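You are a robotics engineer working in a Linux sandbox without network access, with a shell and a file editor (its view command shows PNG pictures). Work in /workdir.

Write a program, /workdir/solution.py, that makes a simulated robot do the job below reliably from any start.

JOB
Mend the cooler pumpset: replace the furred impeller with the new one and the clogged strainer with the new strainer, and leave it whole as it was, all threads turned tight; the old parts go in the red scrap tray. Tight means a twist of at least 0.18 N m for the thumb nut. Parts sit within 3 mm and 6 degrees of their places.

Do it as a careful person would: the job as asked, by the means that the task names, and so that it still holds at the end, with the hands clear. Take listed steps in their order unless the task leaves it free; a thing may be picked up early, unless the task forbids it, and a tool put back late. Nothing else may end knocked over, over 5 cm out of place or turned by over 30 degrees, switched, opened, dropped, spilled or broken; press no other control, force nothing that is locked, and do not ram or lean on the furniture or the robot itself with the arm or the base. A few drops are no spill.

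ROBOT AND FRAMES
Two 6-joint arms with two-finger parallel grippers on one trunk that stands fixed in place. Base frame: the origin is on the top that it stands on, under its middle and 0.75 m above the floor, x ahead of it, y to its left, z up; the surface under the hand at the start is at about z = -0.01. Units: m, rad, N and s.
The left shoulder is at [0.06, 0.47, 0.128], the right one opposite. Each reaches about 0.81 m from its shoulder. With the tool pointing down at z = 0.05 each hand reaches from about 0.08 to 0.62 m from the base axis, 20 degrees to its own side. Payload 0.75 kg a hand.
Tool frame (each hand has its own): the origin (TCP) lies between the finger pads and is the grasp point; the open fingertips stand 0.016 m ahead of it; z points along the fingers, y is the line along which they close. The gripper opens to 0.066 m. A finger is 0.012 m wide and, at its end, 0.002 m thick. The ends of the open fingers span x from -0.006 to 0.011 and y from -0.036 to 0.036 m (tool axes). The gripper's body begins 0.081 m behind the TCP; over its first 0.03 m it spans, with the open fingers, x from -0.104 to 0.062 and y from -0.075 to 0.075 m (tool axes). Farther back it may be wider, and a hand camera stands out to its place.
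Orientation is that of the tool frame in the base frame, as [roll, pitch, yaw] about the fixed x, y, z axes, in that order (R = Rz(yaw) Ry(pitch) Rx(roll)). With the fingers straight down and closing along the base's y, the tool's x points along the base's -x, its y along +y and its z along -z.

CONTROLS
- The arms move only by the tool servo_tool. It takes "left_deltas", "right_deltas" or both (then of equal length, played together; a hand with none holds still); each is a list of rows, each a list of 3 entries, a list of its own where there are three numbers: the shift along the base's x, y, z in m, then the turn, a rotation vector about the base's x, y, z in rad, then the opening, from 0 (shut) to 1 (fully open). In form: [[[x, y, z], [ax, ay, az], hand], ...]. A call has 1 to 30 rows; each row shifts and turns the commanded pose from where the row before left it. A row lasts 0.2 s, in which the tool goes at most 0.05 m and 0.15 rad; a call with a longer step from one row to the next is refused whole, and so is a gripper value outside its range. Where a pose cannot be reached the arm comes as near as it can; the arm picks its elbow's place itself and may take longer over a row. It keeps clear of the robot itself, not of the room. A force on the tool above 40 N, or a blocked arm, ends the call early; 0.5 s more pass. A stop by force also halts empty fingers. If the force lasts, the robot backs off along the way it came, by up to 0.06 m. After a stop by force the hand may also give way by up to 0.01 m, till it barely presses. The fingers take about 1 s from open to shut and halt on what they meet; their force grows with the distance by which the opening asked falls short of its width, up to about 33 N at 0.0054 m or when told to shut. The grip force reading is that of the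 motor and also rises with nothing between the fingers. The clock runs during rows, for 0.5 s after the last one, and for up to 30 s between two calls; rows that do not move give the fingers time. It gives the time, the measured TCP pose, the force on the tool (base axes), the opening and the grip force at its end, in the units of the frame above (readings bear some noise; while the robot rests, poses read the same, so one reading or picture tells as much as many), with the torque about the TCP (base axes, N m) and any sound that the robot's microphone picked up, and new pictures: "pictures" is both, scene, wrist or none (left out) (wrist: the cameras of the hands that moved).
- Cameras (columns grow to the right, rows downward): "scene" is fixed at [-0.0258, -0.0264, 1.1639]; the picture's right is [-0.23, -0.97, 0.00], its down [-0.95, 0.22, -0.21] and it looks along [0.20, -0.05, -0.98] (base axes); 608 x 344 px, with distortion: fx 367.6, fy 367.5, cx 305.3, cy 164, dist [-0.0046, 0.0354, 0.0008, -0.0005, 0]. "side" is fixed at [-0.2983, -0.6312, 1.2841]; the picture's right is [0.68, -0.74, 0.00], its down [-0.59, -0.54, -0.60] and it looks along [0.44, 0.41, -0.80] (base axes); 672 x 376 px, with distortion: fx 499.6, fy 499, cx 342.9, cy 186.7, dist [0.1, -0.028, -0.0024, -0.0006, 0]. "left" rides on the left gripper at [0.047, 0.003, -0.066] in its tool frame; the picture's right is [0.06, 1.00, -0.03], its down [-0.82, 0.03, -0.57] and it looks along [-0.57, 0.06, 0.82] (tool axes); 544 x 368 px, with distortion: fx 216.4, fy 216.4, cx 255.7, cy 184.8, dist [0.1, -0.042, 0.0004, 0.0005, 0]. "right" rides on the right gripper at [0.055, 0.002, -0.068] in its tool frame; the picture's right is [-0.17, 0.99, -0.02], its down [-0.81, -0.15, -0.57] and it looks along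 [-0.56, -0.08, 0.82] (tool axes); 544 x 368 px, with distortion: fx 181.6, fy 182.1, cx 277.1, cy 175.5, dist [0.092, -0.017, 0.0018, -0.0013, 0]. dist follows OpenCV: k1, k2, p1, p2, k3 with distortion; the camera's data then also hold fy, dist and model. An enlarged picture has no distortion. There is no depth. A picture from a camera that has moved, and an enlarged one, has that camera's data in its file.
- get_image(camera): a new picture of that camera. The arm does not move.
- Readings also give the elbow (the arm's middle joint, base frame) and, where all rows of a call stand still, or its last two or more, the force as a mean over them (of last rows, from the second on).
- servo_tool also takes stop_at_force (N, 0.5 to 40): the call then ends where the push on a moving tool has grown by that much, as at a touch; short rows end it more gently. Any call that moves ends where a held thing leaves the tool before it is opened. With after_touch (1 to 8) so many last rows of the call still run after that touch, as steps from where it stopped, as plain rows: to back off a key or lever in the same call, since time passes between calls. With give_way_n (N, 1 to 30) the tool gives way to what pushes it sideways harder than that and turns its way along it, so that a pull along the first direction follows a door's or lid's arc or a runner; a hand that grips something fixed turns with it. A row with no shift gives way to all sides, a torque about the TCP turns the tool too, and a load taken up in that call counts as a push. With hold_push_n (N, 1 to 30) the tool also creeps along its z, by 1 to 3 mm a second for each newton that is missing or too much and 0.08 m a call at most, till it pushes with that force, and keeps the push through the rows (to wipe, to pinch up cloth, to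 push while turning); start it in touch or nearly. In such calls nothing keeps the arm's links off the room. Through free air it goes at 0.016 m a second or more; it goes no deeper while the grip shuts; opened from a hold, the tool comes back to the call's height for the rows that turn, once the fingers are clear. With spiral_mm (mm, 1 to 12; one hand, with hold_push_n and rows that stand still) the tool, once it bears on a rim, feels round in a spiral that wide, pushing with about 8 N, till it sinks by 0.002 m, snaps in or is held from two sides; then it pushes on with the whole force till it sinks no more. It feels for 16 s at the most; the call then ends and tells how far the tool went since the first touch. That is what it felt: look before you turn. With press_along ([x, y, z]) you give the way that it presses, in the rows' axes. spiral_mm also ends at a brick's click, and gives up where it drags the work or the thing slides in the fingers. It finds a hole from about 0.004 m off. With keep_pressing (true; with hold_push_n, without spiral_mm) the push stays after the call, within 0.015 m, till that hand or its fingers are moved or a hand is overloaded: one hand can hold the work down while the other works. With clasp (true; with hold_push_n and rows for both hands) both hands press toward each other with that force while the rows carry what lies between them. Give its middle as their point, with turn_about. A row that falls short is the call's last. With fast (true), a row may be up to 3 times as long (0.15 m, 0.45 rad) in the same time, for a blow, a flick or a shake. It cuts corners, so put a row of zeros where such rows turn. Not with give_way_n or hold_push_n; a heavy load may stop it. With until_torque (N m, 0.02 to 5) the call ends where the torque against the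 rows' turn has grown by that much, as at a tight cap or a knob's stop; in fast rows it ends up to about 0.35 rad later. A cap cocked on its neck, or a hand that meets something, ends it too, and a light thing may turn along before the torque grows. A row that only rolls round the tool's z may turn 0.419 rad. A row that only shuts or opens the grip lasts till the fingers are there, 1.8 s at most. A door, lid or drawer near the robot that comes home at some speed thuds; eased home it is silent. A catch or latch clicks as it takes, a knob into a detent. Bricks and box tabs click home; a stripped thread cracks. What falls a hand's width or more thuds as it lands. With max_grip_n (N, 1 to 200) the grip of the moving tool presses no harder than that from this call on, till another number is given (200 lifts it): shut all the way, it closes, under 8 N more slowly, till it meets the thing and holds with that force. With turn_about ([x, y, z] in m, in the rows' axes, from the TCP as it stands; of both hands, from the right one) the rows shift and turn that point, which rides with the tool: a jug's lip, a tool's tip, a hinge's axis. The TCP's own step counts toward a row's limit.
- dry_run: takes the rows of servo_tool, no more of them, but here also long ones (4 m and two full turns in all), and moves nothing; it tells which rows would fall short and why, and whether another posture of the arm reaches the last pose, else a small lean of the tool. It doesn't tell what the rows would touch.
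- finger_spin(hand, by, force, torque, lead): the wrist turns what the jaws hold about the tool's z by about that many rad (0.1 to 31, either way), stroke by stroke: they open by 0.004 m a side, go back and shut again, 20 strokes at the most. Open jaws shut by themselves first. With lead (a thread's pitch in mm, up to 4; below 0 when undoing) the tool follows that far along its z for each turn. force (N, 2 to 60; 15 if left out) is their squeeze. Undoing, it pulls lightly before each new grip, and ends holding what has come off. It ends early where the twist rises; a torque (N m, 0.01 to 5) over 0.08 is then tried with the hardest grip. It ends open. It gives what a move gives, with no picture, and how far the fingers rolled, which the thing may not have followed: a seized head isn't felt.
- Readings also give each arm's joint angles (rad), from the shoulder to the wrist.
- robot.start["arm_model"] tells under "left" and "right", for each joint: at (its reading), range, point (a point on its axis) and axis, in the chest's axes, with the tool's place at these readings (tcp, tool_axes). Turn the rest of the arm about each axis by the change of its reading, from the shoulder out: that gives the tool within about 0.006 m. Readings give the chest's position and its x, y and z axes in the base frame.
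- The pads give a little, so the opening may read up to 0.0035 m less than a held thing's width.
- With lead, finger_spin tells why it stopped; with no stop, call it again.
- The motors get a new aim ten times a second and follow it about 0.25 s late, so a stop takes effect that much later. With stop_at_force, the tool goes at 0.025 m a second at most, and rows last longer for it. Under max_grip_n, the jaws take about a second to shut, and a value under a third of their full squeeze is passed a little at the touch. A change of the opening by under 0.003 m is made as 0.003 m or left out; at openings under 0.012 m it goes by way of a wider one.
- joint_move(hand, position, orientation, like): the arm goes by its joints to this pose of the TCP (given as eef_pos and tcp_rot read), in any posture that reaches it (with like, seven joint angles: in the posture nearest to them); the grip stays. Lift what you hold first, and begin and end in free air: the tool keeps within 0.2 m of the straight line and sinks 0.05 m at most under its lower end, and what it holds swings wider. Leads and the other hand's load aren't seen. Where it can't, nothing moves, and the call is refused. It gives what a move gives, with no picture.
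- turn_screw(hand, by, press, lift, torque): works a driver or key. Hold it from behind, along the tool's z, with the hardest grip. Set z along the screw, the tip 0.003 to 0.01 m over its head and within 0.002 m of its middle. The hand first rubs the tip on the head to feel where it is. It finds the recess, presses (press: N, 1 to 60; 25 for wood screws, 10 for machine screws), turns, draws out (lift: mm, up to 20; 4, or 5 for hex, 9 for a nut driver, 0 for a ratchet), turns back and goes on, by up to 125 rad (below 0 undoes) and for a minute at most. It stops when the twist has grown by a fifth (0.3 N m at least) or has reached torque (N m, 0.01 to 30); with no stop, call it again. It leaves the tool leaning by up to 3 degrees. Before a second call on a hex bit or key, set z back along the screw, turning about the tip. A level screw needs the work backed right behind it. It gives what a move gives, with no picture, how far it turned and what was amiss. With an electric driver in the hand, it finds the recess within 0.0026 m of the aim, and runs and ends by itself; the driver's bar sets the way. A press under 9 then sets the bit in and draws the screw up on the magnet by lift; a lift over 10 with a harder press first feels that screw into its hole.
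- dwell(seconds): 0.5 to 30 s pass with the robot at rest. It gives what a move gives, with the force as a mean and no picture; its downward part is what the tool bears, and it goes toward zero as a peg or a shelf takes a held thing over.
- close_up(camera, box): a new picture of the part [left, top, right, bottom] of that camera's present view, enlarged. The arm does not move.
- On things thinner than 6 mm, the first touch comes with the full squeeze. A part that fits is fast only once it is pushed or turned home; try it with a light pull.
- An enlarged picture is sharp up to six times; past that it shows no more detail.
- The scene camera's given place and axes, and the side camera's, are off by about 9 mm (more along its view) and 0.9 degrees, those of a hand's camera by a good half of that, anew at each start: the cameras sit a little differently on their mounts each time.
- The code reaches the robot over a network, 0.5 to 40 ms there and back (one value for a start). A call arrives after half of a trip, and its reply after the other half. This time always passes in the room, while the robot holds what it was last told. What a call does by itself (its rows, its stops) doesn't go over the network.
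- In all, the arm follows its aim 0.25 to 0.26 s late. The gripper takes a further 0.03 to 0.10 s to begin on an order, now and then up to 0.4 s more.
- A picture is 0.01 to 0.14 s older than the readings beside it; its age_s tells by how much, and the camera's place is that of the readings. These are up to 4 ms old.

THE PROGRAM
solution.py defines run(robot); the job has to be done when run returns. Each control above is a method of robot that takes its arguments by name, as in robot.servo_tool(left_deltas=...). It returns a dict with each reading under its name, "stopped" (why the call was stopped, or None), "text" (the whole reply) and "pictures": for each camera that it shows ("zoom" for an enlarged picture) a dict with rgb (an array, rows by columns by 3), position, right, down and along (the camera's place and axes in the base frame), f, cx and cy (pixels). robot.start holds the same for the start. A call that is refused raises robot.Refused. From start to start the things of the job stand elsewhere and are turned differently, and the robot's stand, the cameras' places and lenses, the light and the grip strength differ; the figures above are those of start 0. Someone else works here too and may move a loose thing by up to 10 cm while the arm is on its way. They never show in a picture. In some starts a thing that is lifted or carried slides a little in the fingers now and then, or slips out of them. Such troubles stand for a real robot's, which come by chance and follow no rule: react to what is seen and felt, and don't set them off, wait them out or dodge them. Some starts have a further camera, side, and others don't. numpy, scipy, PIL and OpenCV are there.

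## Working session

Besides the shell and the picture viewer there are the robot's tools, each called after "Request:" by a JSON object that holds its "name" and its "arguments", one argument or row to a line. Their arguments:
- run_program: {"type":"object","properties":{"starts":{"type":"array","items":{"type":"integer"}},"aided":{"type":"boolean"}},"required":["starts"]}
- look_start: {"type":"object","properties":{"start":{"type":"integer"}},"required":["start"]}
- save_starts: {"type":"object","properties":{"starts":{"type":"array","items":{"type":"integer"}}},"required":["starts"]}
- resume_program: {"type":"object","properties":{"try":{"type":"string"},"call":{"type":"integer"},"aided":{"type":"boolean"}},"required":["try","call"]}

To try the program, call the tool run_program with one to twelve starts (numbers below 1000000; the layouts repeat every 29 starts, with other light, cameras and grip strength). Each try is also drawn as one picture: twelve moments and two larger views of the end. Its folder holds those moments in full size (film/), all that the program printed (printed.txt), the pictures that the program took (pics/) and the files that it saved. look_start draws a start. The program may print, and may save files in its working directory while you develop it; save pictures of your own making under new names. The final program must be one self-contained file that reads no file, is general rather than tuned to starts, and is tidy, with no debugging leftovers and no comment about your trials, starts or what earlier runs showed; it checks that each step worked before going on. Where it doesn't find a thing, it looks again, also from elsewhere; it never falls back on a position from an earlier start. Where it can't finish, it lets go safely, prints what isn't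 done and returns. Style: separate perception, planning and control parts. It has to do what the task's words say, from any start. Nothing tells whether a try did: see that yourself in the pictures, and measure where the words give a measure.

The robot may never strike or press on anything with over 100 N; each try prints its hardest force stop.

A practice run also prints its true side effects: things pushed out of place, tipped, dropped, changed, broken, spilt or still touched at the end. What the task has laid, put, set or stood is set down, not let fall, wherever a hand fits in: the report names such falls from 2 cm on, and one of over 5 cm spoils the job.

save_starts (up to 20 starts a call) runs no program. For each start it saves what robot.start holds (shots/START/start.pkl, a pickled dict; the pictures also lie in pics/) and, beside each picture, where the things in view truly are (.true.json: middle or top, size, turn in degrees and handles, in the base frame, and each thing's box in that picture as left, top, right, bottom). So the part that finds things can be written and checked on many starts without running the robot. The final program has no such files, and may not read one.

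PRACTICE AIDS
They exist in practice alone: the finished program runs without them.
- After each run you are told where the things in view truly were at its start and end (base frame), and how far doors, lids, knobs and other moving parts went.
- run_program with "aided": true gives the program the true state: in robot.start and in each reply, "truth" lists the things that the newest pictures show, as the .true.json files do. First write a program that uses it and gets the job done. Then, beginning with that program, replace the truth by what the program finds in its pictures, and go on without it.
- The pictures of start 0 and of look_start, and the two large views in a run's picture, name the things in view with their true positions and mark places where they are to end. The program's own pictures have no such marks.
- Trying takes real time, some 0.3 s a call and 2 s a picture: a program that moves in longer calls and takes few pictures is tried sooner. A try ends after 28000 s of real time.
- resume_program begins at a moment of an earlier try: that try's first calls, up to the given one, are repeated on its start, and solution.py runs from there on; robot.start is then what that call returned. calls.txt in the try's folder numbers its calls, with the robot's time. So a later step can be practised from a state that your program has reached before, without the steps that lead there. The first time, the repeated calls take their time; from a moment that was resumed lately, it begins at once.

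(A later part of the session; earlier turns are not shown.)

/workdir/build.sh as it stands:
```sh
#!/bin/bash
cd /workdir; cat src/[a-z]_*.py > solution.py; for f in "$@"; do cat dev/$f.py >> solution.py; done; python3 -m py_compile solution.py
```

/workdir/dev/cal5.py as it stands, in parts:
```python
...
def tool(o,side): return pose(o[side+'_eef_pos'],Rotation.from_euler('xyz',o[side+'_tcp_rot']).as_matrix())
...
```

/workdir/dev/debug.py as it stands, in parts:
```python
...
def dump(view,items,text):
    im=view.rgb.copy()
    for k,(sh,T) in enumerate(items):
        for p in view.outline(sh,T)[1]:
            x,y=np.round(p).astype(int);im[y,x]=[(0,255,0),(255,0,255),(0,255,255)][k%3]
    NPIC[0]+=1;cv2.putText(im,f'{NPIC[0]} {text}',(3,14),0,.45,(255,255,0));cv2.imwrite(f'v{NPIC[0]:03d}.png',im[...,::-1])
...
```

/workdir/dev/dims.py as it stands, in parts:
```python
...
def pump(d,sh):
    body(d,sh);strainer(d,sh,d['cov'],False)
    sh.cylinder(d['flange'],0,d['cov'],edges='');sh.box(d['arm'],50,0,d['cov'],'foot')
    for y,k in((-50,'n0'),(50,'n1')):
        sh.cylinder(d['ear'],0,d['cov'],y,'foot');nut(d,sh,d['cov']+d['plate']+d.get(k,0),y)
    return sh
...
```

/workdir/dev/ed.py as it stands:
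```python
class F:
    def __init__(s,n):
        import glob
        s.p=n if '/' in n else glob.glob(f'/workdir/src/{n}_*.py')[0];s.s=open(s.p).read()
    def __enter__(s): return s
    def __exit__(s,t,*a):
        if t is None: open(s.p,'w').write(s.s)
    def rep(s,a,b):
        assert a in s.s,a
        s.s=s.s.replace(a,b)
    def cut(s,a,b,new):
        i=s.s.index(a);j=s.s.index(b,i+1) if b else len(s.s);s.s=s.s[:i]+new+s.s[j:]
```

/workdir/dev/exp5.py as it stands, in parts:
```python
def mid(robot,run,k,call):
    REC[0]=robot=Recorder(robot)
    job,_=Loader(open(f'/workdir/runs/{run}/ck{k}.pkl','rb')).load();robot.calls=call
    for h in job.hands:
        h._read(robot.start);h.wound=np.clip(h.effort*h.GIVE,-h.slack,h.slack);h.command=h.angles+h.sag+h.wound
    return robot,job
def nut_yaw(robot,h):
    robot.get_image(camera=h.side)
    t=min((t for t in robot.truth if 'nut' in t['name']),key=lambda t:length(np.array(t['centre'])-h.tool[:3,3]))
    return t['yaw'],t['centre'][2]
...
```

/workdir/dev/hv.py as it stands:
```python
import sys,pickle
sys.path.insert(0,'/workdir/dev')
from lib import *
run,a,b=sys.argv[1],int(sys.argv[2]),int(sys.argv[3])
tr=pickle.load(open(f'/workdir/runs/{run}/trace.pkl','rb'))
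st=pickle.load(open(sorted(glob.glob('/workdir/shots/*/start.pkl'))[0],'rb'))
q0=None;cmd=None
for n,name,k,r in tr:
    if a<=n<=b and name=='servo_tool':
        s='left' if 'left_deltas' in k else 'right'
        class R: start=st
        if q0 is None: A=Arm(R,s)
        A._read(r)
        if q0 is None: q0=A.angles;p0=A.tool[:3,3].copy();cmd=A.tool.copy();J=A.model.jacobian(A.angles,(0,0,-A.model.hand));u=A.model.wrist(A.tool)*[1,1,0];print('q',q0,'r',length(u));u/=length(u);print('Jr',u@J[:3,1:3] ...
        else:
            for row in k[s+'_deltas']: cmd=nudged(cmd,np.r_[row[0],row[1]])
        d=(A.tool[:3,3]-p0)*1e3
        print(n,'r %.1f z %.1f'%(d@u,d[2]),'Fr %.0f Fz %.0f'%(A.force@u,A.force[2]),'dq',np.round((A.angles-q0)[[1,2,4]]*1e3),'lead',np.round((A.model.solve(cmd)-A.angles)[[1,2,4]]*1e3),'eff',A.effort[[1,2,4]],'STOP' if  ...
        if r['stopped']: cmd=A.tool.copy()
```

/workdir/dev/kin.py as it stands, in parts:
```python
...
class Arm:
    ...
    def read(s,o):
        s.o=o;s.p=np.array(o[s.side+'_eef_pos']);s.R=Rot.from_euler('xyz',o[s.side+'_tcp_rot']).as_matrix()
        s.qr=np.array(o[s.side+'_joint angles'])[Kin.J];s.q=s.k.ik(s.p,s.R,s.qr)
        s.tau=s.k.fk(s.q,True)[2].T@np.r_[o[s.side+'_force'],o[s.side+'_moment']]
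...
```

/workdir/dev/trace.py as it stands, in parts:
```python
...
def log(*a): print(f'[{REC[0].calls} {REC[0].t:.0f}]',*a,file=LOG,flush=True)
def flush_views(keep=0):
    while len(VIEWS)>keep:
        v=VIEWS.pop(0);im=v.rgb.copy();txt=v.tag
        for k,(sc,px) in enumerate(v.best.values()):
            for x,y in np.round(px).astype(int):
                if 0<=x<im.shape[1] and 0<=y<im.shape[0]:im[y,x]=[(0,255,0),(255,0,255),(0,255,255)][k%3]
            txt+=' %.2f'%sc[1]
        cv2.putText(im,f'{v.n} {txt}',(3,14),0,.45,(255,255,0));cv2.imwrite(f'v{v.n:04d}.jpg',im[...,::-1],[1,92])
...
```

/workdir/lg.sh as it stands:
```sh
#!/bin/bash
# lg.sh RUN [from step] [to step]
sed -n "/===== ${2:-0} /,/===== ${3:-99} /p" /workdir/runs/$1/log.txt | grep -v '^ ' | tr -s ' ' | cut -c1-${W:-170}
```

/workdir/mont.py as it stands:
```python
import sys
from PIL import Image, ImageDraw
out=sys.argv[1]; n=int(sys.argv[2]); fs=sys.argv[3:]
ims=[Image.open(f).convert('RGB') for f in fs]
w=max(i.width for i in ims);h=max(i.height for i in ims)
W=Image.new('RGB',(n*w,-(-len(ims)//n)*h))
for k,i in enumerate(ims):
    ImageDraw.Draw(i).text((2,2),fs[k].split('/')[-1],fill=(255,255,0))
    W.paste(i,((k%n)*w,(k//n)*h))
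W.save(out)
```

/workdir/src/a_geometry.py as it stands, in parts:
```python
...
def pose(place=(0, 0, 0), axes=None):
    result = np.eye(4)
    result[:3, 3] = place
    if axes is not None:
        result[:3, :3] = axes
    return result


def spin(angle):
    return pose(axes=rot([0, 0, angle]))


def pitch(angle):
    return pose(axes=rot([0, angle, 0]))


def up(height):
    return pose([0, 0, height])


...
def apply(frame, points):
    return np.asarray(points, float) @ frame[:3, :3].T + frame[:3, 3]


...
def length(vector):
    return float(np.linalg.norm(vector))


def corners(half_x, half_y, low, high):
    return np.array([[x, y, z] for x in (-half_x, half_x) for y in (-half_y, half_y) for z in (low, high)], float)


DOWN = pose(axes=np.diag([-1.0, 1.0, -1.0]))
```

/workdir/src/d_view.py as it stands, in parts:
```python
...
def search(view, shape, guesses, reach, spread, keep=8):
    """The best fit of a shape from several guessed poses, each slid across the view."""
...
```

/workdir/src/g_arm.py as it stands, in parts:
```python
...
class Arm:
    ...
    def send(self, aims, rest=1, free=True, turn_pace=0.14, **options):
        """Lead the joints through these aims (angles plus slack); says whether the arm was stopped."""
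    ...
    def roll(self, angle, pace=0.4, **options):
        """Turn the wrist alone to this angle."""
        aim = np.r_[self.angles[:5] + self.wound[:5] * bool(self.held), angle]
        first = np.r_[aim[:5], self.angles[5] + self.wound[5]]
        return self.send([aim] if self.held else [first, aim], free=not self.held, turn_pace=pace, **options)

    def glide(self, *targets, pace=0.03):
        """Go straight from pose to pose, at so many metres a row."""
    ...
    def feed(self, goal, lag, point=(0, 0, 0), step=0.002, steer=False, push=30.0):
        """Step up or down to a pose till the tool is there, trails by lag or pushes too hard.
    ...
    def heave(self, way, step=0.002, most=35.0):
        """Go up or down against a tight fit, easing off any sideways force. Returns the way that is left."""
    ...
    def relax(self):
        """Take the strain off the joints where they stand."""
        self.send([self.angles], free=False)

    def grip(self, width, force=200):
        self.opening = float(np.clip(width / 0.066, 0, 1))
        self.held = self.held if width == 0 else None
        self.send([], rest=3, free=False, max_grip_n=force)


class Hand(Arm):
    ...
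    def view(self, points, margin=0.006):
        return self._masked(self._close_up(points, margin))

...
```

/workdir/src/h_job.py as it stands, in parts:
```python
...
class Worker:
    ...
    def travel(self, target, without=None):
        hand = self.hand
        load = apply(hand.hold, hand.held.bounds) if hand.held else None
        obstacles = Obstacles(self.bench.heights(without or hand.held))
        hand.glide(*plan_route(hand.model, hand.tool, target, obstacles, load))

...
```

View /tmp/m.png

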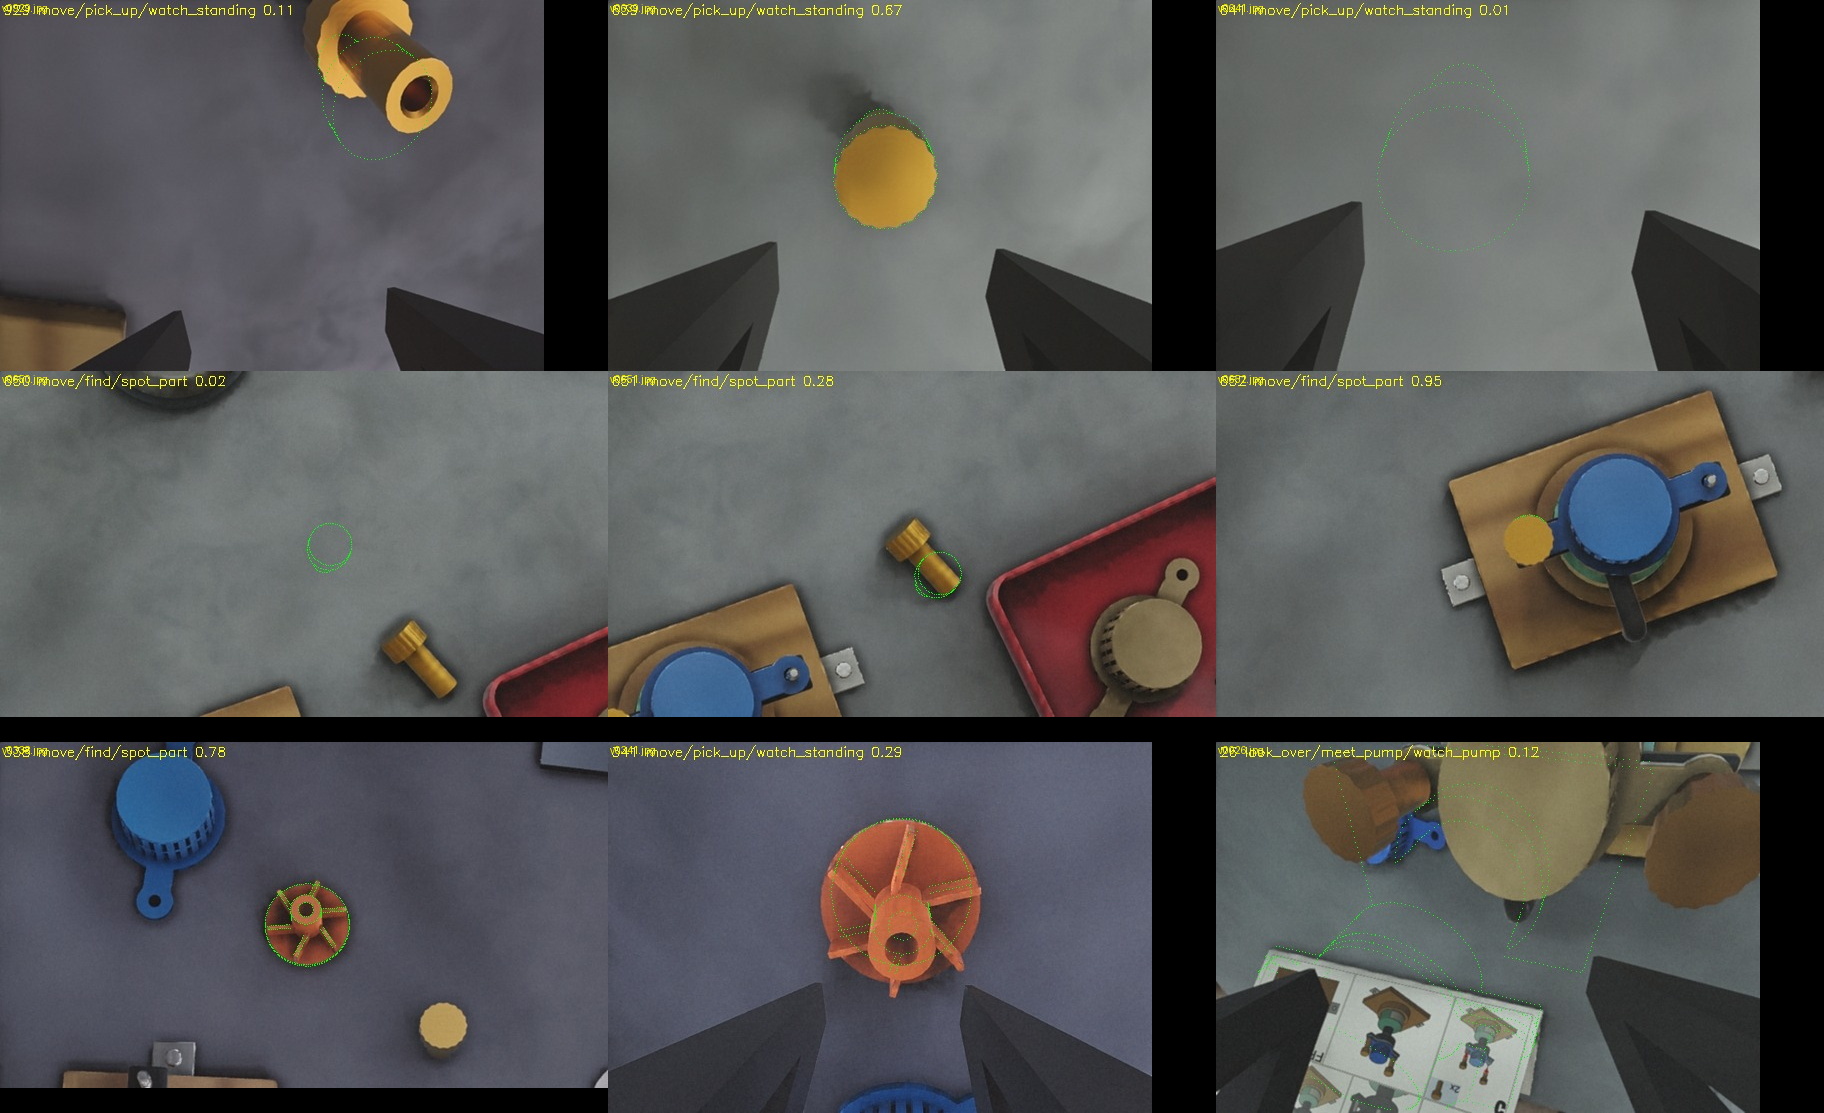

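```bash
cd /workdir && W=150 ./lg.sh 017_start5 6 7 > /tmp/l; head -26 /tmp/l; echo ...; grep -n -E 'TROUBLE|plan|close_on' /tmp/l; tail -14 /tmp/l; for s in 2 4 5 7 10 12 13; do echo -n "$s: "; for k in 6 7 8 9 11; do echo -n "$(W=150 ./lg.sh 017_start$s $k $((k+1)) | grep -c feed) "; done; echo; done
```

```text
[328 455] ===== 6 fit the new impeller
[331 455] spot_part new impeller True 0.85 [132.4 -72.68 -19.21]
[331 455] plan new impeller left cost 0.0 slant 0 to pump [0.33 0.02] yaw 1
[335 468] watch_standing 0.80 [-1.18 -0.8 16.7 -0.45 -1.08 0.28] map [132.05 -72.78 -2.52]
[337 469] watch_standing 0.75 [-0.19 0.07 0.37 0.02 0.03 0.13] map [131.74 -72.91 -2.12]
[341 474] close_on 16.0 of 18.0 hold [ 3.92 0.82 33.26] [0.07 0.15]
[343 475] watch_held 0.67 hold [ 4.22 0.09 33.38] [-0.13 0.07] 
[345 482] watch_held 0.75 0.69 hold [ 4.59 0.03 33.05] [-0.27 0.04] rel [ 0.62 -1.76 47.9 ] tilt [-0.04 -0.5 ] yaw -0.5
[347 483] watch_held 0.76 0.68 hold [ 4.6 0.03 33.01] [-0.14 0.07] rel [ 0.49 1.75 28.77] tilt [-0.15 -0.15] yaw 0.3
[351 486] watch_held 0.73 0.69 hold [ 4.58 0.03 32.95] [ 0.01 -0.09] rel [ 0.03 0.41 26. ] tilt [-0.42 0.43] yaw -0.5
[352 487] feed left 12.1 F [-3.6 5. -5.5] err [ 1.67 -1.45 -12.12 0.26 0.09 0.21]
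[353 487] watch_held 0.73 0.65 hold [ 4.65 -0. 32.83] [0.07 0.01] rel [-1.47 1.29 28.19] tilt [-0.18 0.36] yaw -0.2
[355 488] watch_held 0.74 0.69 hold [ 4.65 0.04 32.78] [-0.1 -0.06] rel [-0.83 0.83 26.71] tilt [ 0.51 -0.5 ] yaw 0.5
[360 492] watch_held 0.73 0.71 hold [ 4.7 0. 32.74] [-0.1 -0.21] rel [-0.49 0.13 24.51] tilt [ 1.04 -0.83] yaw 0.1
[365 496] feed left 2.5 F [-2.2 3.8 -4.2] err [-0.18 -0.68 -2.52 0.5 0.38 -0.14]
[366 496] watch_held 0.74 0.66 hold [ 5.09 0.04 32.63] [-1.13 0.02] rel [-0.17 0.3 18.65] tilt [0.53 0.74] yaw -1.4
[368 498] watch_held 0.72 0.67 hold [ 4.86 -0.08 32.7 ] [-0.46 0.52] rel [ 0.23 0.3 22.84] tilt [-0.35 -0.18] yaw -0.2
[375 503] watch_held 0.73 0.67 hold [ 4.87 -0.01 32.77] [-0.59 0.32] rel [ 1.54 -0.75 27.42] tilt [-0.26 -0.49] yaw -0.3
[382 510] feed left 3.1 F [ -7.1 12.4 -10.3] err [ 0.67 -0.59 -3.14 0.2 0.14 -0.14]
[383 510] watch_held 0.73 0.70 hold [ 4.77 0.04 32.63] [-0.46 0.1 ] rel [-0.6 0.42 19.1 ] tilt [-0.37 0.01] yaw 0.2
[385 511] watch_held 0.73 0.66 hold [ 4.85 -0.04 32.67] [-0.5 0.25] rel [-0.72 -1.71 30.56] tilt [0.08 0.55] yaw -0.6
[387 512] watch_held 0.72 0.68 hold [ 4.83 -0.02 32.89] [-0.7 0.15] rel [ 0.86 0.06 26.01] tilt [ 0.21 -0.44] yaw 0.0
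[393 518] feed left 3.0 F [ 12.4 -18.1 11.3] err [ 0. 0.14 -2.99 0.48 0.44 -0.08]
[394 518] watch_held 0.73 0.70 hold [ 5.01 -0.01 32.84] [-1.11 0.11] rel [-0.07 -0.32 18.79] tilt [-0.11 0.48] yaw 0.0
[396 519] watch_held 0.73 0.66 hold [ 4.88 0.01 32.8 ] [-0.65 0.05] rel [ 0.87 -1.43 29. ] tilt [-0.38 0.12] yaw -0.3
[400 522] watch_held 0.72 0.70 hold [ 4.84 0.04 32.97] [-0.9 -0.1] rel [-0.56 -0.52 25.31] tilt [ 0.49 -0.83] yaw -0.0
...
3:[331 455] plan new impeller left cost 0.0 slant 0 to pump [0.33 0.02] yaw 1
6:[341 474] close_on 16.0 of 18.0 hold [ 3.92 0.82 33.26] [0.07 0.15]
65:[515 605] !! TROUBLE the new impeller does not go on ['<module>', 'run', 'attempt', 'move', 'fit_on']
70:[539 636] plan new impeller left cost 0.0 slant 0 to pump [0.33 0.02] yaw 1
73:[548 649] close_on 16.0 of 18.0 hold [ 2.73 1.28 32.78] [0.25 0.04]
132:[709 767] !! TROUBLE the new impeller does not go on ['<module>', 'run', 'attempt', 'move', 'fit_on']
137:[732 795] plan new impeller left cost 0.1 slant 0 to pump [0.33 0.02] yaw 1
140:[740 807] close_on 16.6 of 18.0 hold [ 2.05 0.54 32.59] [ 0.21 -0.02]
[783 840] watch_held 0.73 0.70 hold [ 2.59 0.06 32.29] [-0.19 -0.3 ] rel [ 0.24 0.36 24.26] tilt [ 0.89 -0.8 ] yaw -0.4
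[788 844] feed left 2.5 F [ 1.8 -2. 0.9] err [ 0.06 -0.31 -2.51 0.44 0.35 -0.15]
[789 844] watch_held 0.74 0.68 hold [ 2.75 0.03 32.19] [-0.52 0.11] rel [-0.18 0.25 18.63] tilt [-0.03 0.9 ] yaw 0.4
[791 846] watch_held 0.74 0.69 hold [ 2.58 0.08 32.39] [-0.36 -0.17] rel [-0.13 1.39 23.89] tilt [ 0.3 -0.72] yaw 0.1
[794 848] watch_held 0.73 0.68 hold [ 2.57 0.11 32.41] [-0.32 -0.16] rel [-0.89 0.12 24.55] tilt [ 0.42 -0.37] yaw -0.3
[800 853] feed left 1.7 F [-5.1 10. -6.8] err [-0.04 -0.28 -1.73 0.58 0.42 -0.1 ]
[801 853] watch_held 0.75 0.70 hold [ 2.8 -0.01 32.05] [-0.47 -0.27] rel [-0.38 -0.31 17.84] tilt [-0.3 0.52] yaw -0.1
[803 855] feed left 24.9 F [ 8.3 -11.2 5.5] err [ 0. 0.1 -24.9 0. 0. 0. ]
[804 855] watch_held 0.76 0.66 hold [ 2.87 0.02 32.38] [-1.11 -0.29] rel [-0.46 -0.29 17.55] tilt [0.33 0.51] yaw -0.2
[808 859] !! servo_tool ['stopped in row 2 (left hand): the force on the tool passed its limit at 40 N (the readings are from after the stop); the com
[808 859] heave left 11.3 F [-1.9 3.9 -1. ] wound [ 0. 22.21 0. 0. 0. 0. ]
[810 860] watch_held 0.73 0.70 hold [ 2.67 0.32 31.53] [-1.57 -0.63] rel [-0.13 0. -0.12] tilt [0.56 0.23] yaw 0.2
[814 864] watch_mounted 0.75 0.81 rise 1.36 [-0.49 -0.12 -0. -0.32 -0.17 -0.2 ] tool [ 2.67 0.76 69.55] [ 1.33 -1.19] w 0.0317
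[814 864] ===== 7 put the cover back
2: 3 2 6 2 2 
4: 10 2 2 3 3 
5: 36 3 3 0 0 
7: 14 3 4 2 3 
10: 3 2 3 3 0 
12: 7 2 2 3 2 
13: 6 2 3 2 3 
```

```bash
cd /workdir && cat > dev/fits.py <<'E'
import re,sys,glob,numpy as np
k=int(sys.argv[1])
for d in sorted(sum([glob.glob(f'/workdir/runs/{p}*') for p in sys.argv[2:]],[])):
    t=open(d+'/log.txt').read();m=re.search(r'gauge_scale .* -> ([0-9.]+)',t)
    if not m or f'===== {k} ' not in t: continue
    s=float(m[1]);L=t.split(f'===== {k} ')[1].split('=====')[0].split('\n');o=[]
    for a,b in zip(L,L[1:]):
        if ('feed' in a or 'heave' in a) and 'rel [' in b:
            r=np.array(re.search(r'rel \[([^\]]*)\]',b)[1].split(),float);o.append('%s%.1f(%.1f)'%('H'*('heave' in a),r[2]/s,np.hypot(*r[:2])))
        if 'watch_mounted' in b: o.append('=>'+re.search(r'rise (\S+)',b)[1])
    print(d[-9:],s,' '.join(o))
E
python3 dev/fits.py 6 015 017; for k in 7 8 9 11; do echo $k; python3 dev/fits.py $k 017; done; python3 dev/hv.py 017_start5 802 809;  python3 dev/hv.py 017_start2 419 427
```

```text
15_start1 0.9608 13.0(0.3) 10.7(0.5) H-0.1(0.5) =>0.09
15_start3 1.0057 21.8(0.6) 13.8(1.0) 12.5(0.7) H0.4(0.8) =>1.94 =>2.80 =>2.15 37.4(0.5) 12.9(0.4) 10.7(0.3) H-0.9(0.7) =>1.36
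5_start33 1.0978 17.2(1.0) 14.9(0.4) 12.7(0.5) H-0.2(0.3) =>0.61
15_start6 1.0976 13.6(0.6) 0.4(0.1) H0.2(0.6) =>1.52
7_start10 1.0757 17.5(0.7) 14.6(0.2) 9.0(0.1) H0.7(0.4) =>0.51
7_start12 1.1272 23.4(5.3) 15.0(0.7) 14.4(1.0) H9.3(1.2) =>10.45 =>9.38 =>9.36 H37.5(3.0) 19.5(0.9) 14.5(0.4) 0.5(0.4) H0.0(0.1) =>0.82
7_start13 1.0952 20.9(0.7) 16.6(0.4) 16.4(0.3) 16.3(0.6) 16.2(0.5) 16.2(0.5) H0.1(0.6) =>0.54
17_start2 0.9808 17.5(0.5) 15.2(0.1) 15.1(0.1) H0.3(0.7) =>1.09
17_start4 1.0974 15.8(1.2) 15.7(1.0) H2.7(0.9) =>3.58 =>3.67 =>4.26 H57.7(4.8) 19.1(0.3) 17.4(0.2) 21.9(0.3) 16.3(0.7) 19.1(1.9) 16.2(0.8) 16.0(0.8) H-0.0(0.2) =>1.20
17_start5 1.1 25.6(2.0) 17.0(0.3) 17.4(0.7) 17.1(0.3) 18.1(1.6) 17.1(0.0) 17.1(0.2) 16.8(0.9) 17.3(0.7) 16.9(0.2) 17.3(0.6) 18.7(1.6) 16.7(0.6) 16.8(0.6) 17.1(0.3) 17.2(0.3) 17.0(0.5) 16.6(0.5) 17.1(0.8) 16.6(0.6) 17.0(0.9) 17.3(0.8) 16.6(0.4) 23.9(0.8) 17.6(0.8) 16.8(0.3) 17.1(0.9) 17.3(0.4) 30.2(2.2) 16.9(0.3) 18.0(1.2) 16.9(0.3) 16.2(0.5) 16.0(0.5) H-0.1(0.1) =>1.36
17_start7 1.0427 21.3(1.1) 17.1(0.6) 23.9(2.1) 16.9(0.5) 17.1(0.9) 16.8(0.3) 17.2(0.2) 15.4(0.6) 15.4(0.6) H-0.1(0.3) =>1.91 =>2.59 =>2.45 H59.1(1.2) 28.9(1.0) 17.0(0.7) 15.9(0.6) 15.7(0.6) H0.0(0.7) =>1.37
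17_start9 1.0624 
7
7_start10 1.0757 14.7(1.0) 0.8(0.9) =>0.29
7_start12 1.1272 14.3(0.3) 0.8(0.9) =>0.84
7_start13 1.0952 15.8(0.1) 0.7(0.7) =>0.56
17_start2 0.9808 16.7(0.8) 0.8(1.0) =>0.37
17_start4 1.0974 14.5(0.9) 0.3(0.9) =>0.49
17_start5 1.1 18.7(0.7) 13.3(0.6) 0.7(0.7) =>0.61
17_start7 1.0427 20.8(3.4) 13.2(0.4) 0.6(1.2) =>0.52
8
7_start10 1.0757 17.1(2.7) 11.1(0.4) 9.4(0.5) H-0.2(0.7) =>0.42
7_start12 1.1272 9.2(0.3) 0.3(1.3) =>0.17
7_start13 1.0952 19.9(0.5) 7.2(0.6) 0.9(1.0) =>0.22
17_start2 0.9808 23.8(4.2) 22.9(0.1) 14.3(0.3) 14.8(0.4) 10.4(0.3) 0.1(0.2) =>-0.22
17_start4 1.0974 9.9(0.6) -0.3(1.2) =>-0.24
17_start5 1.1 14.5(0.5) 9.8(0.3) 0.7(0.8) =>0.26
17_start7 1.0427 13.6(0.6) 19.5(1.6) 10.9(1.5) 9.1(1.6) H-0.9(1.0) =>-0.31
9
7_start10 1.0757 15.0(1.4) 7.0(0.5) 5.0(0.6) =>5.21
7_start12 1.1272 10.9(0.3) 8.0(0.4) 6.3(1.0) =>6.46
7_start13 1.0952 6.1(0.3) 6.0(0.4) =>6.37
17_start2 0.9808 6.3(0.3) 6.4(0.1) =>5.93
17_start4 1.0974 13.9(0.9) 5.6(1.3) 5.5(1.3) =>5.40
17_start5 1.1 
17_start7 1.0427 6.1(0.6) 3.7(0.9) =>3.62
11
7_start10 1.0757 
7_start12 1.1272 6.1(1.1) 6.0(0.9) =>6.47
7_start13 1.0952 11.5(0.4) 6.4(0.5) 6.3(0.5) =>6.61
17_start2 0.9808 7.1(0.1) 7.1(0.1) =>7.15
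17_start4 1.0974 15.2(1.2) 6.6(0.2) 4.7(0.6) =>5.13
17_start7 1.0427 14.3(1.9) 7.3(0.6) 5.0(1.3) =>4.90
q [-1.02  0.82  0.66 -0.01  1.63 -1.08] r 0.5221114630800531
Jr [0.24 0.03] Jz [-0.52 -0.3 ]
802 r 0.0 z 0.0 Fr -4 Fz -4 dq [0. 0. 0.] lead [0. 0. 0.] eff [-0.26 -0.43  0.12] 
803 r 0.1 z 0.0 Fr 14 Fz 6 dq [ 0. -1.  0.] lead [-0.  8. -7.] eff [-0.18  1.29 -0.38] 
805 r -0.6 z -2.4 Fr 21 Fz 18 dq [ -8.  22. -18.] lead [40. -6. 20.] eff [ 4.85  5.04 -0.28] 
806 r 0.1 z -12.3 Fr -12 Fz 13 dq [ 11.  22. -18.] lead [ 69. -11.  20.] eff [10.22  4.65  0.16] 
807 r 0.5 z -17.1 Fr 16 Fz 24 dq [  9.  40. -38.] lead [49.  7.  4.] eff [ 9.32  6.94 -0.51] 
808 r 0.3 z -18.2 Fr -4 Fz -1 dq [ -8.  75. -72.] lead [85.  4. 16.] eff [ 0.7  -0.19 -0.32] STOP
809 r 0.1 z -17.9 Fr -21 Fz -20 dq [ -8.  74. -70.] lead [-22.   1.  -2.] eff [-4.69 -4.92  0.54] 
q [1.03 0.92 0.54 0.05 1.68 0.99] r 0.5423141756970293
Jr [0.22 0.03] Jz [-0.54 -0.3 ]
419 r 0.0 z 0.0 Fr 18 Fz 4 dq [0. 0. 0.] lead [0. 0. 0.] eff [-0.93  1.15  0.02] 
420 r -0.1 z -0.1 Fr 27 Fz 10 dq [-3.  5. -4.] lead [ 3.  3. -3.] eff [-0.    2.25 -0.36] 
421 r 0.0 z -0.4 Fr 26 Fz 11 dq [ -8.  16. -14.] lead [ 9.  0. -1.] eff [ 0.72  2.68 -0.34] 
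423 r -0.7 z -4.4 Fr 5 Fz 13 dq [ -3.  20. -14.] lead [52.  1.  5.] eff [6.7  4.29 0.17] 
424 r -0.7 z -11.8 Fr 5 Fz 14 dq [ -3.  45. -36.] lead [63. -1. 13.] eff [7.21 4.48 0.01] 
425 r -0.6 z -14.9 Fr 25 Fz 30 dq [-13.  74. -63.] lead [80. -4. 15.] eff [11.8   8.93 -0.26] 
426 r -0.8 z -16.0 Fr -17 Fz -10 dq [-16.  82. -70.] lead [126.  -7.  14.] eff [-1.68 -2.68 -0.29] STOP
427 r -0.8 z -15.9 Fr -25 Fz -22 dq [-17.  83. -71.] lead [-22.  -1.   1.] eff [-5.67 -5.31  0.47] 
```

```bash
cd /workdir && PYTHONPATH=dev python3 - <<'E'
from ed import F
with F('g') as f:
    f.cut("        self.command, bias = (self.angles","        if self.held and self.width","""        self.command = commands[-1]
        self.wound, felt = self.command - bias - self.angles, self.effort * self.GIVE
        if stopped:
            self.command, self.wound = self.angles + self.sag + felt, felt
        elif free and (np.abs(felt / self.slack)[1:3] > 2.4).any():
            stopped = True
        elif free:
            self.wound = np.clip(felt, -self.slack, self.slack)
            self.command = self.command + 0.15 * (self.angles + self.sag + self.wound - self.command)
""")
E
python3 - <<'E'
s=open('/workdir/dev/exp5.py').read()
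open('/workdir/dev/mid.py','w').write(s[:s.index('def nut_yaw')]+'''
def truth(robot,cam,*names):
    robot.get_image(camera=cam)
    return [(t['name'][-8:],t['centre'],t['yaw'],t.get('tilt')) for t in robot.truth if any(n in t['name'] for n in names)]
''')
E
cat > dev/exp6.py <<'E'
def run(robot):
    robot,job=mid(robot,'017_start8',3,277)
    h,o=job.hands;w=job.workers[h];p=job.bench.parts['clogged strainer'];h.opening=0;o.opening=o.width/.066
    try:
        def show(t): print(t,truth(robot,'scene','cover','clogged'),h.force)
        show('start')
        # other hand looks from the side
        d=(o.pump[:3,3]-o.model.shoulder)*[1,1,0];a=np.arctan2(d[1],d[0])
        T=pose(o.pump[:3,3]-0.11*d/length(d)+[0,0,0.012])@spin(a)@pitch(-0.9)@DOWN
        job.workers[o].travel(T)
        def pic(n): cv2.imwrite(f'side{n}.png',o.view(apply(o.pump,corners(.05,.06,-.01,.07))).rgb[...,::-1])
        pic(0)
        for i in range(6):
            h.feed(up(0.005)@h.tool,0.005,step=0.002);show(i);pic(i+1)
        h.glide(up(0.02)@h.tool);show('up');pic(7)
    except Exception: print(traceback.format_exc()[-400:])
    finally: flush_views();pickle.dump(robot.trace,open('trace.pkl','wb'))
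E
./build.sh debug trace mid exp6
```

```text
(no output)
```

Request:
{"name": "resume_program", "arguments": {
  "try": "017_start8",
  "call": 277,
  "aided": true
}}

```text
start 8: the program ran to its end; ended at 419 s after 33 calls; force stops 1, the hardest at 40 N; side effects: wp strainer old is still touched; picture: runs/018_start8/film.png
truly, at the start (base frame, m): new impeller middle [0.428, -0.045, 0.007], turned -128.0 degrees; pump cover middle [0.311, 0.053, 0.125], turned -83.0 degrees; new strainer middle [0.395, -0.255, 0.009], turned 138.0 degrees; thumb nut middle [0.305, 0.101, 0.148], turned 45.0 degrees; thumb nut middle [0.317, 0.004, 0.148], turned -55.0 degrees; clogged strainer middle [0.311, 0.053, 0.137], turned -83.0 degrees; red scrap tray top [0.246, 0.404, -0.003], turned -88.0 degrees; red scrap tray middle [0.246, 0.404, 0.007], turned -88.0 degrees; peg block middle [0.258, -0.34, 0.013], turned -94.0 degrees; cooler pumpset leaflet middle [0.64, -0.101, 0.136], turned -80.0 degrees
truly, at the end (base frame, m): new impeller middle [0.428, -0.045, 0.007], turned -128.0 degrees; pump cover middle [0.312, 0.049, 0.182], turned -83.0 degrees; new strainer middle [0.395, -0.255, 0.009], turned 138.0 degrees; thumb nut middle [0.212, 0.213, 0.015], turned -50.0 degrees; thumb nut middle [0.142, -0.027, 0.015], turned 59.0 degrees; furred impeller middle [0.311, 0.053, 0.115], turned -83.0 degrees; clogged strainer middle [0.312, 0.05, 0.194], turned -83.0 degrees; red scrap tray top [0.246, 0.404, -0.003], turned -88.0 degrees; peg block middle [0.258, -0.34, 0.013], turned -94.0 degrees; cooler pumpset leaflet middle [0.64, -0.101, 0.136], turned -80.0 degrees; red scrap tray middle [0.246, 0.404, 0.007], turned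 -88.0 degrees
start [('mp cover', [0.311, 0.053, 0.125], -83.0, 0), ('strainer', [0.311, 0.053, 0.137], -83.0, 0)] [ 1.2 -1.   0.8]
0 [('mp cover', [0.311, 0.052, 0.131], -83.0, 0), ('strainer', [0.311, 0.052, 0.143], -83.0, 0)] [-5.5  9.3 -9. ]
1 [('mp cover', [0.311, 0.052, 0.136], -83.0, 0), ('strainer', [0.311, 0.052, 0.148], -83.0, 0)] [-6.2 10.6 -8.2]
2 [('mp cover', [0.311, 0.052, 0.141], -83.0, 1), ('strainer', [0.311, 0.052, 0.153], -83.0, 0)] [-5.2  8.2 -8.8]
3 [('mp cover', [0.312, 0.051, 0.149], -83.0, 1), ('strainer', [0.312, 0.051, 0.161], -83.0, 0)] [-8.7 12.1 -8.6]
4 [('mp cover', [0.312, 0.05, 0.154], -83.0, 1), ('strainer', [0.312, 0.05, 0.166], -83.0, 0)] [-7.9 13.5 -8.9]
5 [('mp cover', [0.312, 0.05, 0.161], -83.0, 1), ('strainer', [0.312, 0.05, 0.172], -83.0, 1)] [-9.5 15.3 -8.9]
up [('mp cover', [0.312, 0.049, 0.182], -83.0, 1), ('strainer', [0.312, 0.05, 0.194], -83.0, 1)] [-12.   19.1 -11.1]
```

```bash
cd /workdir && R=runs/018_start8; python3 mont.py /tmp/m.png 3 $R/side0.png $R/side3.png $R/side7.png; cut -c1-200 $R/log.txt | head -3
```

```text
[278 0]    !! get_image ['taken']
[283 406] feed left -0.7 F [-5.5  9.3 -9. ] err [ 0.1   0.8  -0.7   0.22 -0.12 -0.  ]
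[284 406]    !! get_image ['taken']
```

View /tmp/m.png

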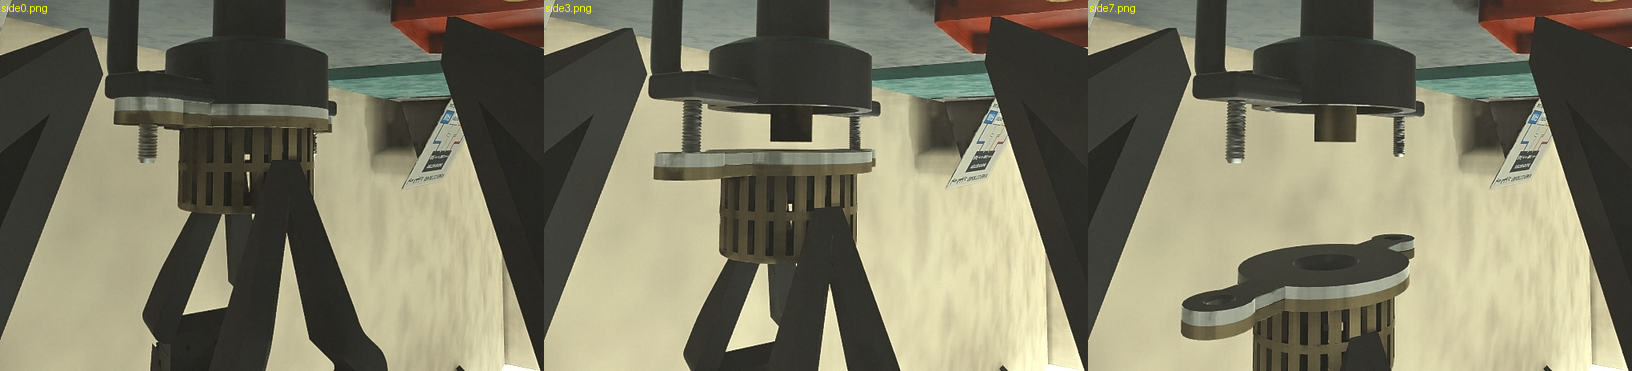

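```bash
cd /workdir && cat > dev/exp6.py <<'E'
def run(robot):
    robot,job=mid(robot,'017_start8',3,277)
    h,o=job.hands;w=job.workers[h];p=job.bench.parts['clogged strainer'];h.opening=0;o.opening=o.width/.066
    try:
        def show(t):
            tr=truth(robot,'scene','cover','clogged');print(t,[a[1:] for a in tr],h.force,'%.2f'%h.effort[5],h.width);return tr
        h.grip(.066);h.feed(up(0.008)@h.tool,0.006);h.relax();h.grip(0,6);show('light')
        h.feed(up(0.008)@h.tool,0.006);tr=show('lift')
        if tr[0][1][2]<0.127: return
        h.grip(0)
        while show('up')[1][1][2]<0.1525: h.feed(up(0.001)@h.tool,0.006,step=0.0007)
        h.held=p
        for i in range(12):
            h.roll(h.angles[5]+h.wound[5]+0.03,rest=2);show('tw')
            if h.effort[5]>0.6: break
        h.glide(up(0.02)@h.tool);show('up')
    except Exception: print(traceback.format_exc()[-400:])
    finally: flush_views();pickle.dump(robot.trace,open('trace.pkl','wb'))
E
./build.sh debug trace mid exp6
```

```text
(no output)
```

Request:
{"name": "resume_program", "arguments": {
  "try": "017_start8",
  "call": 277,
  "aided": true
}}

```text
start 8: the program ran to its end; ended at 419 s after 30 calls; force stops 0; side effects: wp strainer old is still touched; picture: runs/019_start8/film.png
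truly, at the start (base frame, m): new impeller middle [0.428, -0.045, 0.007], turned -128.0 degrees; pump cover middle [0.311, 0.053, 0.125], turned -83.0 degrees; new strainer middle [0.395, -0.255, 0.009], turned 138.0 degrees; thumb nut middle [0.305, 0.101, 0.148], turned 45.0 degrees; thumb nut middle [0.317, 0.004, 0.148], turned -55.0 degrees; clogged strainer middle [0.311, 0.053, 0.137], turned -83.0 degrees; red scrap tray top [0.246, 0.404, -0.003], turned -88.0 degrees; red scrap tray middle [0.246, 0.404, 0.007], turned -88.0 degrees; peg block middle [0.258, -0.34, 0.013], turned -94.0 degrees; cooler pumpset leaflet middle [0.64, -0.101, 0.136], turned -80.0 degrees
truly, at the end (base frame, m): new impeller middle [0.428, -0.045, 0.007], turned -128.0 degrees; pump cover middle [0.311, 0.052, 0.163], turned -86.0 degrees; new strainer middle [0.395, -0.255, 0.009], turned 138.0 degrees; thumb nut middle [0.212, 0.213, 0.015], turned -50.0 degrees; thumb nut middle [0.142, -0.027, 0.015], turned 59.0 degrees; furred impeller middle [0.311, 0.053, 0.115], turned -83.0 degrees; clogged strainer middle [0.311, 0.052, 0.175], turned -86.0 degrees; peg block middle [0.258, -0.34, 0.013], turned -94.0 degrees; cooler pumpset leaflet middle [0.64, -0.101, 0.136], turned -80.0 degrees; red scrap tray middle [0.246, 0.404, 0.007], turned -88.0 degrees
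light [([0.311, 0.053, 0.125], -83.0, 0), ([0.311, 0.053, 0.137], -83.0, 0)] [ 2.  -3.6  0.4] 0.00 0.0492
lift [([0.311, 0.053, 0.134], -83.0, 0), ([0.311, 0.053, 0.146], -83.0, 0)] [-6.2  9.3 -8.2] 0.01 0.0492
up [([0.311, 0.052, 0.135], -83.0, 0), ([0.311, 0.052, 0.147], -83.0, 0)] [-3.2  7.  -5.5] -0.00 0.0488
up [([0.312, 0.052, 0.138], -83.0, 0), ([0.312, 0.052, 0.15], -83.0, 0)] [-6.  10.4 -7.5] -0.00 0.0488
up [([0.312, 0.052, 0.141], -83.0, 0), ([0.312, 0.052, 0.152], -83.0, 0)] [-7.6 12.4 -8.6] 0.01 0.0488
up [([0.312, 0.052, 0.143], -83.0, 0), ([0.311, 0.052, 0.154], -83.0, 0)] [-7.7 11.9 -9.3] -0.02 0.0488
tw [([0.311, 0.052, 0.143], -85.0, 0), ([0.311, 0.052, 0.155], -85.0, 0)] [-7.3 11.1 -8.4] -0.00 0.0488
tw [([0.311, 0.052, 0.143], -85.0, 0), ([0.311, 0.052, 0.155], -85.0, 0)] [ 1.3 -4.8  2.1] 0.23 0.0488
tw [([0.311, 0.051, 0.143], -85.0, 0), ([0.311, 0.052, 0.155], -85.0, 0)] [ 3.1 -9.   5. ] 0.78 0.0488
up [([0.311, 0.052, 0.163], -86.0, 0), ([0.311, 0.052, 0.175], -86.0, 0)] [-12.   19.2 -10.5] -0.03 0.0488
```

```bash
cd /workdir && cat > dev/exp6.py <<'E'
def run(robot):
    robot,job=mid(robot,'017_start8',3,277)
    h,o=job.hands;w=job.workers[h];p=job.bench.parts['clogged strainer'];h.opening=0;o.opening=o.width/.066
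    try:
        def show(t):
            tr=truth(robot,'scene','cover','clogged');print(t,[a[1:] for a in tr],h.force,'%.2f'%h.effort[5],h.width);return tr
        T=h.tool.copy()
        h.heave(-0.01,most=28);h.relax();h.feed(up(0.006)@T,0.006);show('pressed')
        for i in range(3): robot.servo_tool(left_deltas=[[[0,0,.02],[0,0,0],0],[[0,0,-.02],[0,0,0],0]]*2,fast=True)
        h.send([],free=False);show('shaken')
        h.feed(up(0.0185)@T,0.006,step=0.001);h.relax();show('top')
        h.held=p
        for i in range(14):
            h.roll(h.angles[5]+h.wound[5]+0.025,rest=2)
            if i%2: show('tw')
        h.relax()
        h.glide(up(0.02)@h.tool);show('up')
    except Exception: print(traceback.format_exc()[-400:])
    finally: flush_views();pickle.dump(robot.trace,open('trace.pkl','wb'))
E
./build.sh debug trace mid exp6
```

```text
(no output)
```

Request:
{"name": "resume_program", "arguments": {
  "try": "017_start8",
  "call": 277,
  "aided": true
}}

```text
start 8: the program ran to its end; ended at 430 s after 42 calls; force stops 0; side effects: wp strainer old is still touched; picture: runs/020_start8/film.png
truly, at the start (base frame, m): new impeller middle [0.428, -0.045, 0.007], turned -128.0 degrees; pump cover middle [0.311, 0.053, 0.125], turned -83.0 degrees; new strainer middle [0.395, -0.255, 0.009], turned 138.0 degrees; thumb nut middle [0.305, 0.101, 0.148], turned 45.0 degrees; thumb nut middle [0.317, 0.004, 0.148], turned -55.0 degrees; clogged strainer middle [0.311, 0.053, 0.137], turned -83.0 degrees; red scrap tray top [0.246, 0.404, -0.003], turned -88.0 degrees; red scrap tray middle [0.246, 0.404, 0.007], turned -88.0 degrees; peg block middle [0.258, -0.34, 0.013], turned -94.0 degrees; cooler pumpset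 leaflet middle [0.64, -0.101, 0.136], turned -80.0 degrees
truly, at the end (base frame, m): new impeller middle [0.428, -0.045, 0.007], turned -128.0 degrees; pump cover middle [0.312, 0.05, 0.172], turned -103.0 degrees; new strainer middle [0.395, -0.255, 0.009], turned 138.0 degrees; thumb nut middle [0.212, 0.213, 0.015], turned -50.0 degrees; thumb nut middle [0.142, -0.027, 0.015], turned 59.0 degrees; furred impeller middle [0.311, 0.053, 0.115], turned -83.0 degrees; clogged strainer middle [0.312, 0.05, 0.184], turned -103.0 degrees; peg block middle [0.258, -0.34, 0.013], turned -94.0 degrees; cooler pumpset leaflet middle [0.64, -0.101, 0.136], turned -80.0 degrees; red scrap tray middle [0.246, 0.404, 0.007], turned -88.0 degrees
pressed [([0.311, 0.053, 0.133], -83.0, 0), ([0.311, 0.053, 0.144], -83.0, 0)] [-5.4  7.4 -7.8] 0.01 0.0476
shaken [([0.313, 0.051, 0.143], -83.0, 0), ([0.313, 0.051, 0.155], -83.0, 0)] [  8.5 -14.8  12.5] 0.07 0.0476
top [([0.312, 0.052, 0.151], -83.0, 0), ([0.312, 0.052, 0.162], -83.0, 0)] [-8.9 12.4 -8.7] 0.04 0.0476
tw [([0.312, 0.052, 0.151], -86.0, 0), ([0.313, 0.052, 0.162], -86.0, 0)] [-5.3  9.2 -6.4] 0.06 0.0476
tw [([0.312, 0.052, 0.151], -89.0, 0), ([0.312, 0.052, 0.162], -89.0, 0)] [-1.4  3.2 -3.1] 0.03 0.0476
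tw [([0.313, 0.052, 0.151], -92.0, 0), ([0.313, 0.052, 0.162], -92.0, 0)] [-0.6  2.3 -2.7] 0.05 0.0476
tw [([0.313, 0.052, 0.151], -94.0, 0), ([0.313, 0.052, 0.162], -94.0, 0)] [ 2.  -2.7  0.5] 0.03 0.0476
tw [([0.313, 0.051, 0.151], -97.0, 0), ([0.313, 0.051, 0.163], -97.0, 0)] [ 4.8 -7.7  2.4] 0.07 0.0476
tw [([0.313, 0.051, 0.151], -100.0, 0), ([0.313, 0.051, 0.163], -100.0, 0)] [ 4.7 -7.5  2.6] 0.04 0.0476
tw [([0.313, 0.051, 0.151], -103.0, 0), ([0.313, 0.051, 0.162], -103.0, 0)] [  8.  -12.3   5.3] 0.03 0.0476
up [([0.312, 0.05, 0.172], -103.0, 1), ([0.312, 0.05, 0.184], -103.0, 1)] [-13.1  19.3  -9.6] 0.05 0.0476
```

```bash
cd /workdir && cat > dev/slides.py <<'E'
import re,sys,glob,numpy as np
for d in sorted(sum([glob.glob(f'/workdir/runs/{p}*') for p in sys.argv[1:]],[])):
    last=None;o=[];step=0;prev=''
    for l in open(d+'/log.txt'):
        if '=====' in l: step=l.split()[3]
        m=re.search(r'hold \[([^\]]*)\] \[([^\]]*)\]',l)
        if m:
            v=np.array((m[1]+' '+m[2]).split(),float)
            if 'watch_held' in l and last is not None and (np.abs(v-last)[:3].max()>2 or np.abs(v-last)[3:].max()>3): o.append(f'\n   s{step} {l.split()[0]} after {prev} {np.round(v-last,1)}')
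            last=v
        if len(l.split())>2: prev=l.split()[2]
    print(d[-11:],''.join(o))
E
python3 dev/slides.py 015 017
```

```text
/015_start1 
   s1 [60 after feed [ 1.7 -0.7  5.5 -0.8  1.1]
   s1 [73 after feed [ 2.2 -0.5  5.4 -0.6  0.9]
   s1 [86 after feed [ 1.8 -1.1  3.3 -0.9  1.1]
   s1 [100 after feed [ 2.6 -0.7  8.8 -0.6  1.4]
/015_start3 
   s1 [76 after feed [ 2.2 -0.4 11.6 -0.8  1.1]
   s5 [329 after feed [ 3.3 -0.3  0.6 -1.2  0.8]
   s6 [415 after heave [-0.5 -0.4 -2.7  1.8  0.4]
   s6 [451 after feed [-0.6 -0.6  2.7  1.2  0.6]
   s6 [486 after heave [-0.8 -0.3 -3.1 -0.8  0.5]
   s11 [742 after close_on [ 3.3 -0.2  0.8 -0.5  0.6]
015_start33 
   s1 [84 after feed [ 2.2 -0.2 10.  -1.1  0.7]
   s1 [96 after feed [ 1.5 -0.2  4.1 -1.3  0.7]
/015_start6 
   s1 [111 after watch_held [-0.1  0.3  3.9 -0.1 -0.5]
   s2 [211 after watch_held [ 0.4  0.7  3.9 -0.3 -1.1]
   s5 [368 after watch_held [ 2.2 -0.3  9.3  0.8  0.9]
   s6 [445 after heave [ 0.3 -0.4 -2.4 -0.7  1.3]
/017_start0 
017_start10 
   s1 [70 after feed [ 1.2  0.   3.2 -0.7  0. ]
   s1 [83 after feed [ 1.7 -0.3  6.6 -0.4  0.9]
   s1 [101 after feed [-0.8 -0.5 11.3  0.6  0.5]
   s5 [308 after heave [ 0.5  2.8  1.9 -1.9 -0.4]
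   s7 [410 after close_on [-2.3 -0.8 -0.4  0.2 -0.1]
   s8 [452 after close_on [-2.1  0.5 -0.2  0.7  0.1]
017_start11 
   s1 [72 after feed [ 1.9 -0.5  3.  -0.4  0.8]
   s1 [96 after feed [ 1.8 -0.8  7.6 -0.7  1.2]
017_start12 
   s1 [81 after feed [ 2.  -0.4  6.4 -0.6  0.8]
   s1 [95 after feed [ 1.8 -0.4  6.3 -1.   0.6]
   s1 [107 after feed [ 1.2 -0.2  3.6 -0.6  0.6]
   s6 [385 after feed [ 4.9  0.1 -9.2  0.6  0.6]
   s6 [393 after watch_held [  0.6  -0.6   8.6 -13.7   0.7]
   s6 [396 after feed [ 3.7  0.1 -1.2 -8.8 -0.5]
   s6 [480 after heave [-0.3 -0.  -2.7 -0.2  0.1]
017_start13 
   s2 [169 after feed [ 2.6 -0.8  7.8 -1.2  0.6]
   s2 [182 after feed [ 2.3 -0.6  6.  -0.9  0.4]
   s2 [196 after feed [ 2.2 -1.   5.  -1.   0.9]
   s5 [342 after watch_held [ 0.1  0.1  6.1  0.  -0.3]
   s6 [375 after close_on [-2.  -0.8  0.6  0.2 -0.2]
   s6 [423 after watch_held [ 3.4 -0.1  5.6 -0.3  0.3]
017_start14 
/017_start2 
   s5 [355 after heave [-0.5  2.1 -0.2  2.8  0.5]
   s11 [784 after close_on [ 2.1  1.6 -1.4  0.7 -2.8]
/017_start4 
   s1 [87 after feed [ 1.3 -0.6  4.  -0.3  1.6]
   s6 [378 after feed [ 1.9  0.3 -0.7 -5.4 -0.6]
   s6 [426 after heave [-0.5  0.2  2.1 -0.8 -0.4]
   s6 [506 after heave [-0.9 -0.1 -2.5  0.7  0.6]
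/017_start5 
/017_start7 
   s2 [192 after feed [-0.  -1.4  2.4 -0.   1.2]
   s6 [550 after heave [-0.8  0.1 -4.3  0.1  0.5]
/017_start8 
   s2 [193 after feed [ 1.6 -1.2  3.2 -1.   0.9]
   s2 [217 after feed [ 1.5 -0.8  3.  -1.1  0.7]
/017_start9 
   s2 [184 after heave [-2.  -0.3  0.1 -1.   0.4]
   s5 [309 after heave [-2.4  1.1 -1.   2.9 -0.8]
```

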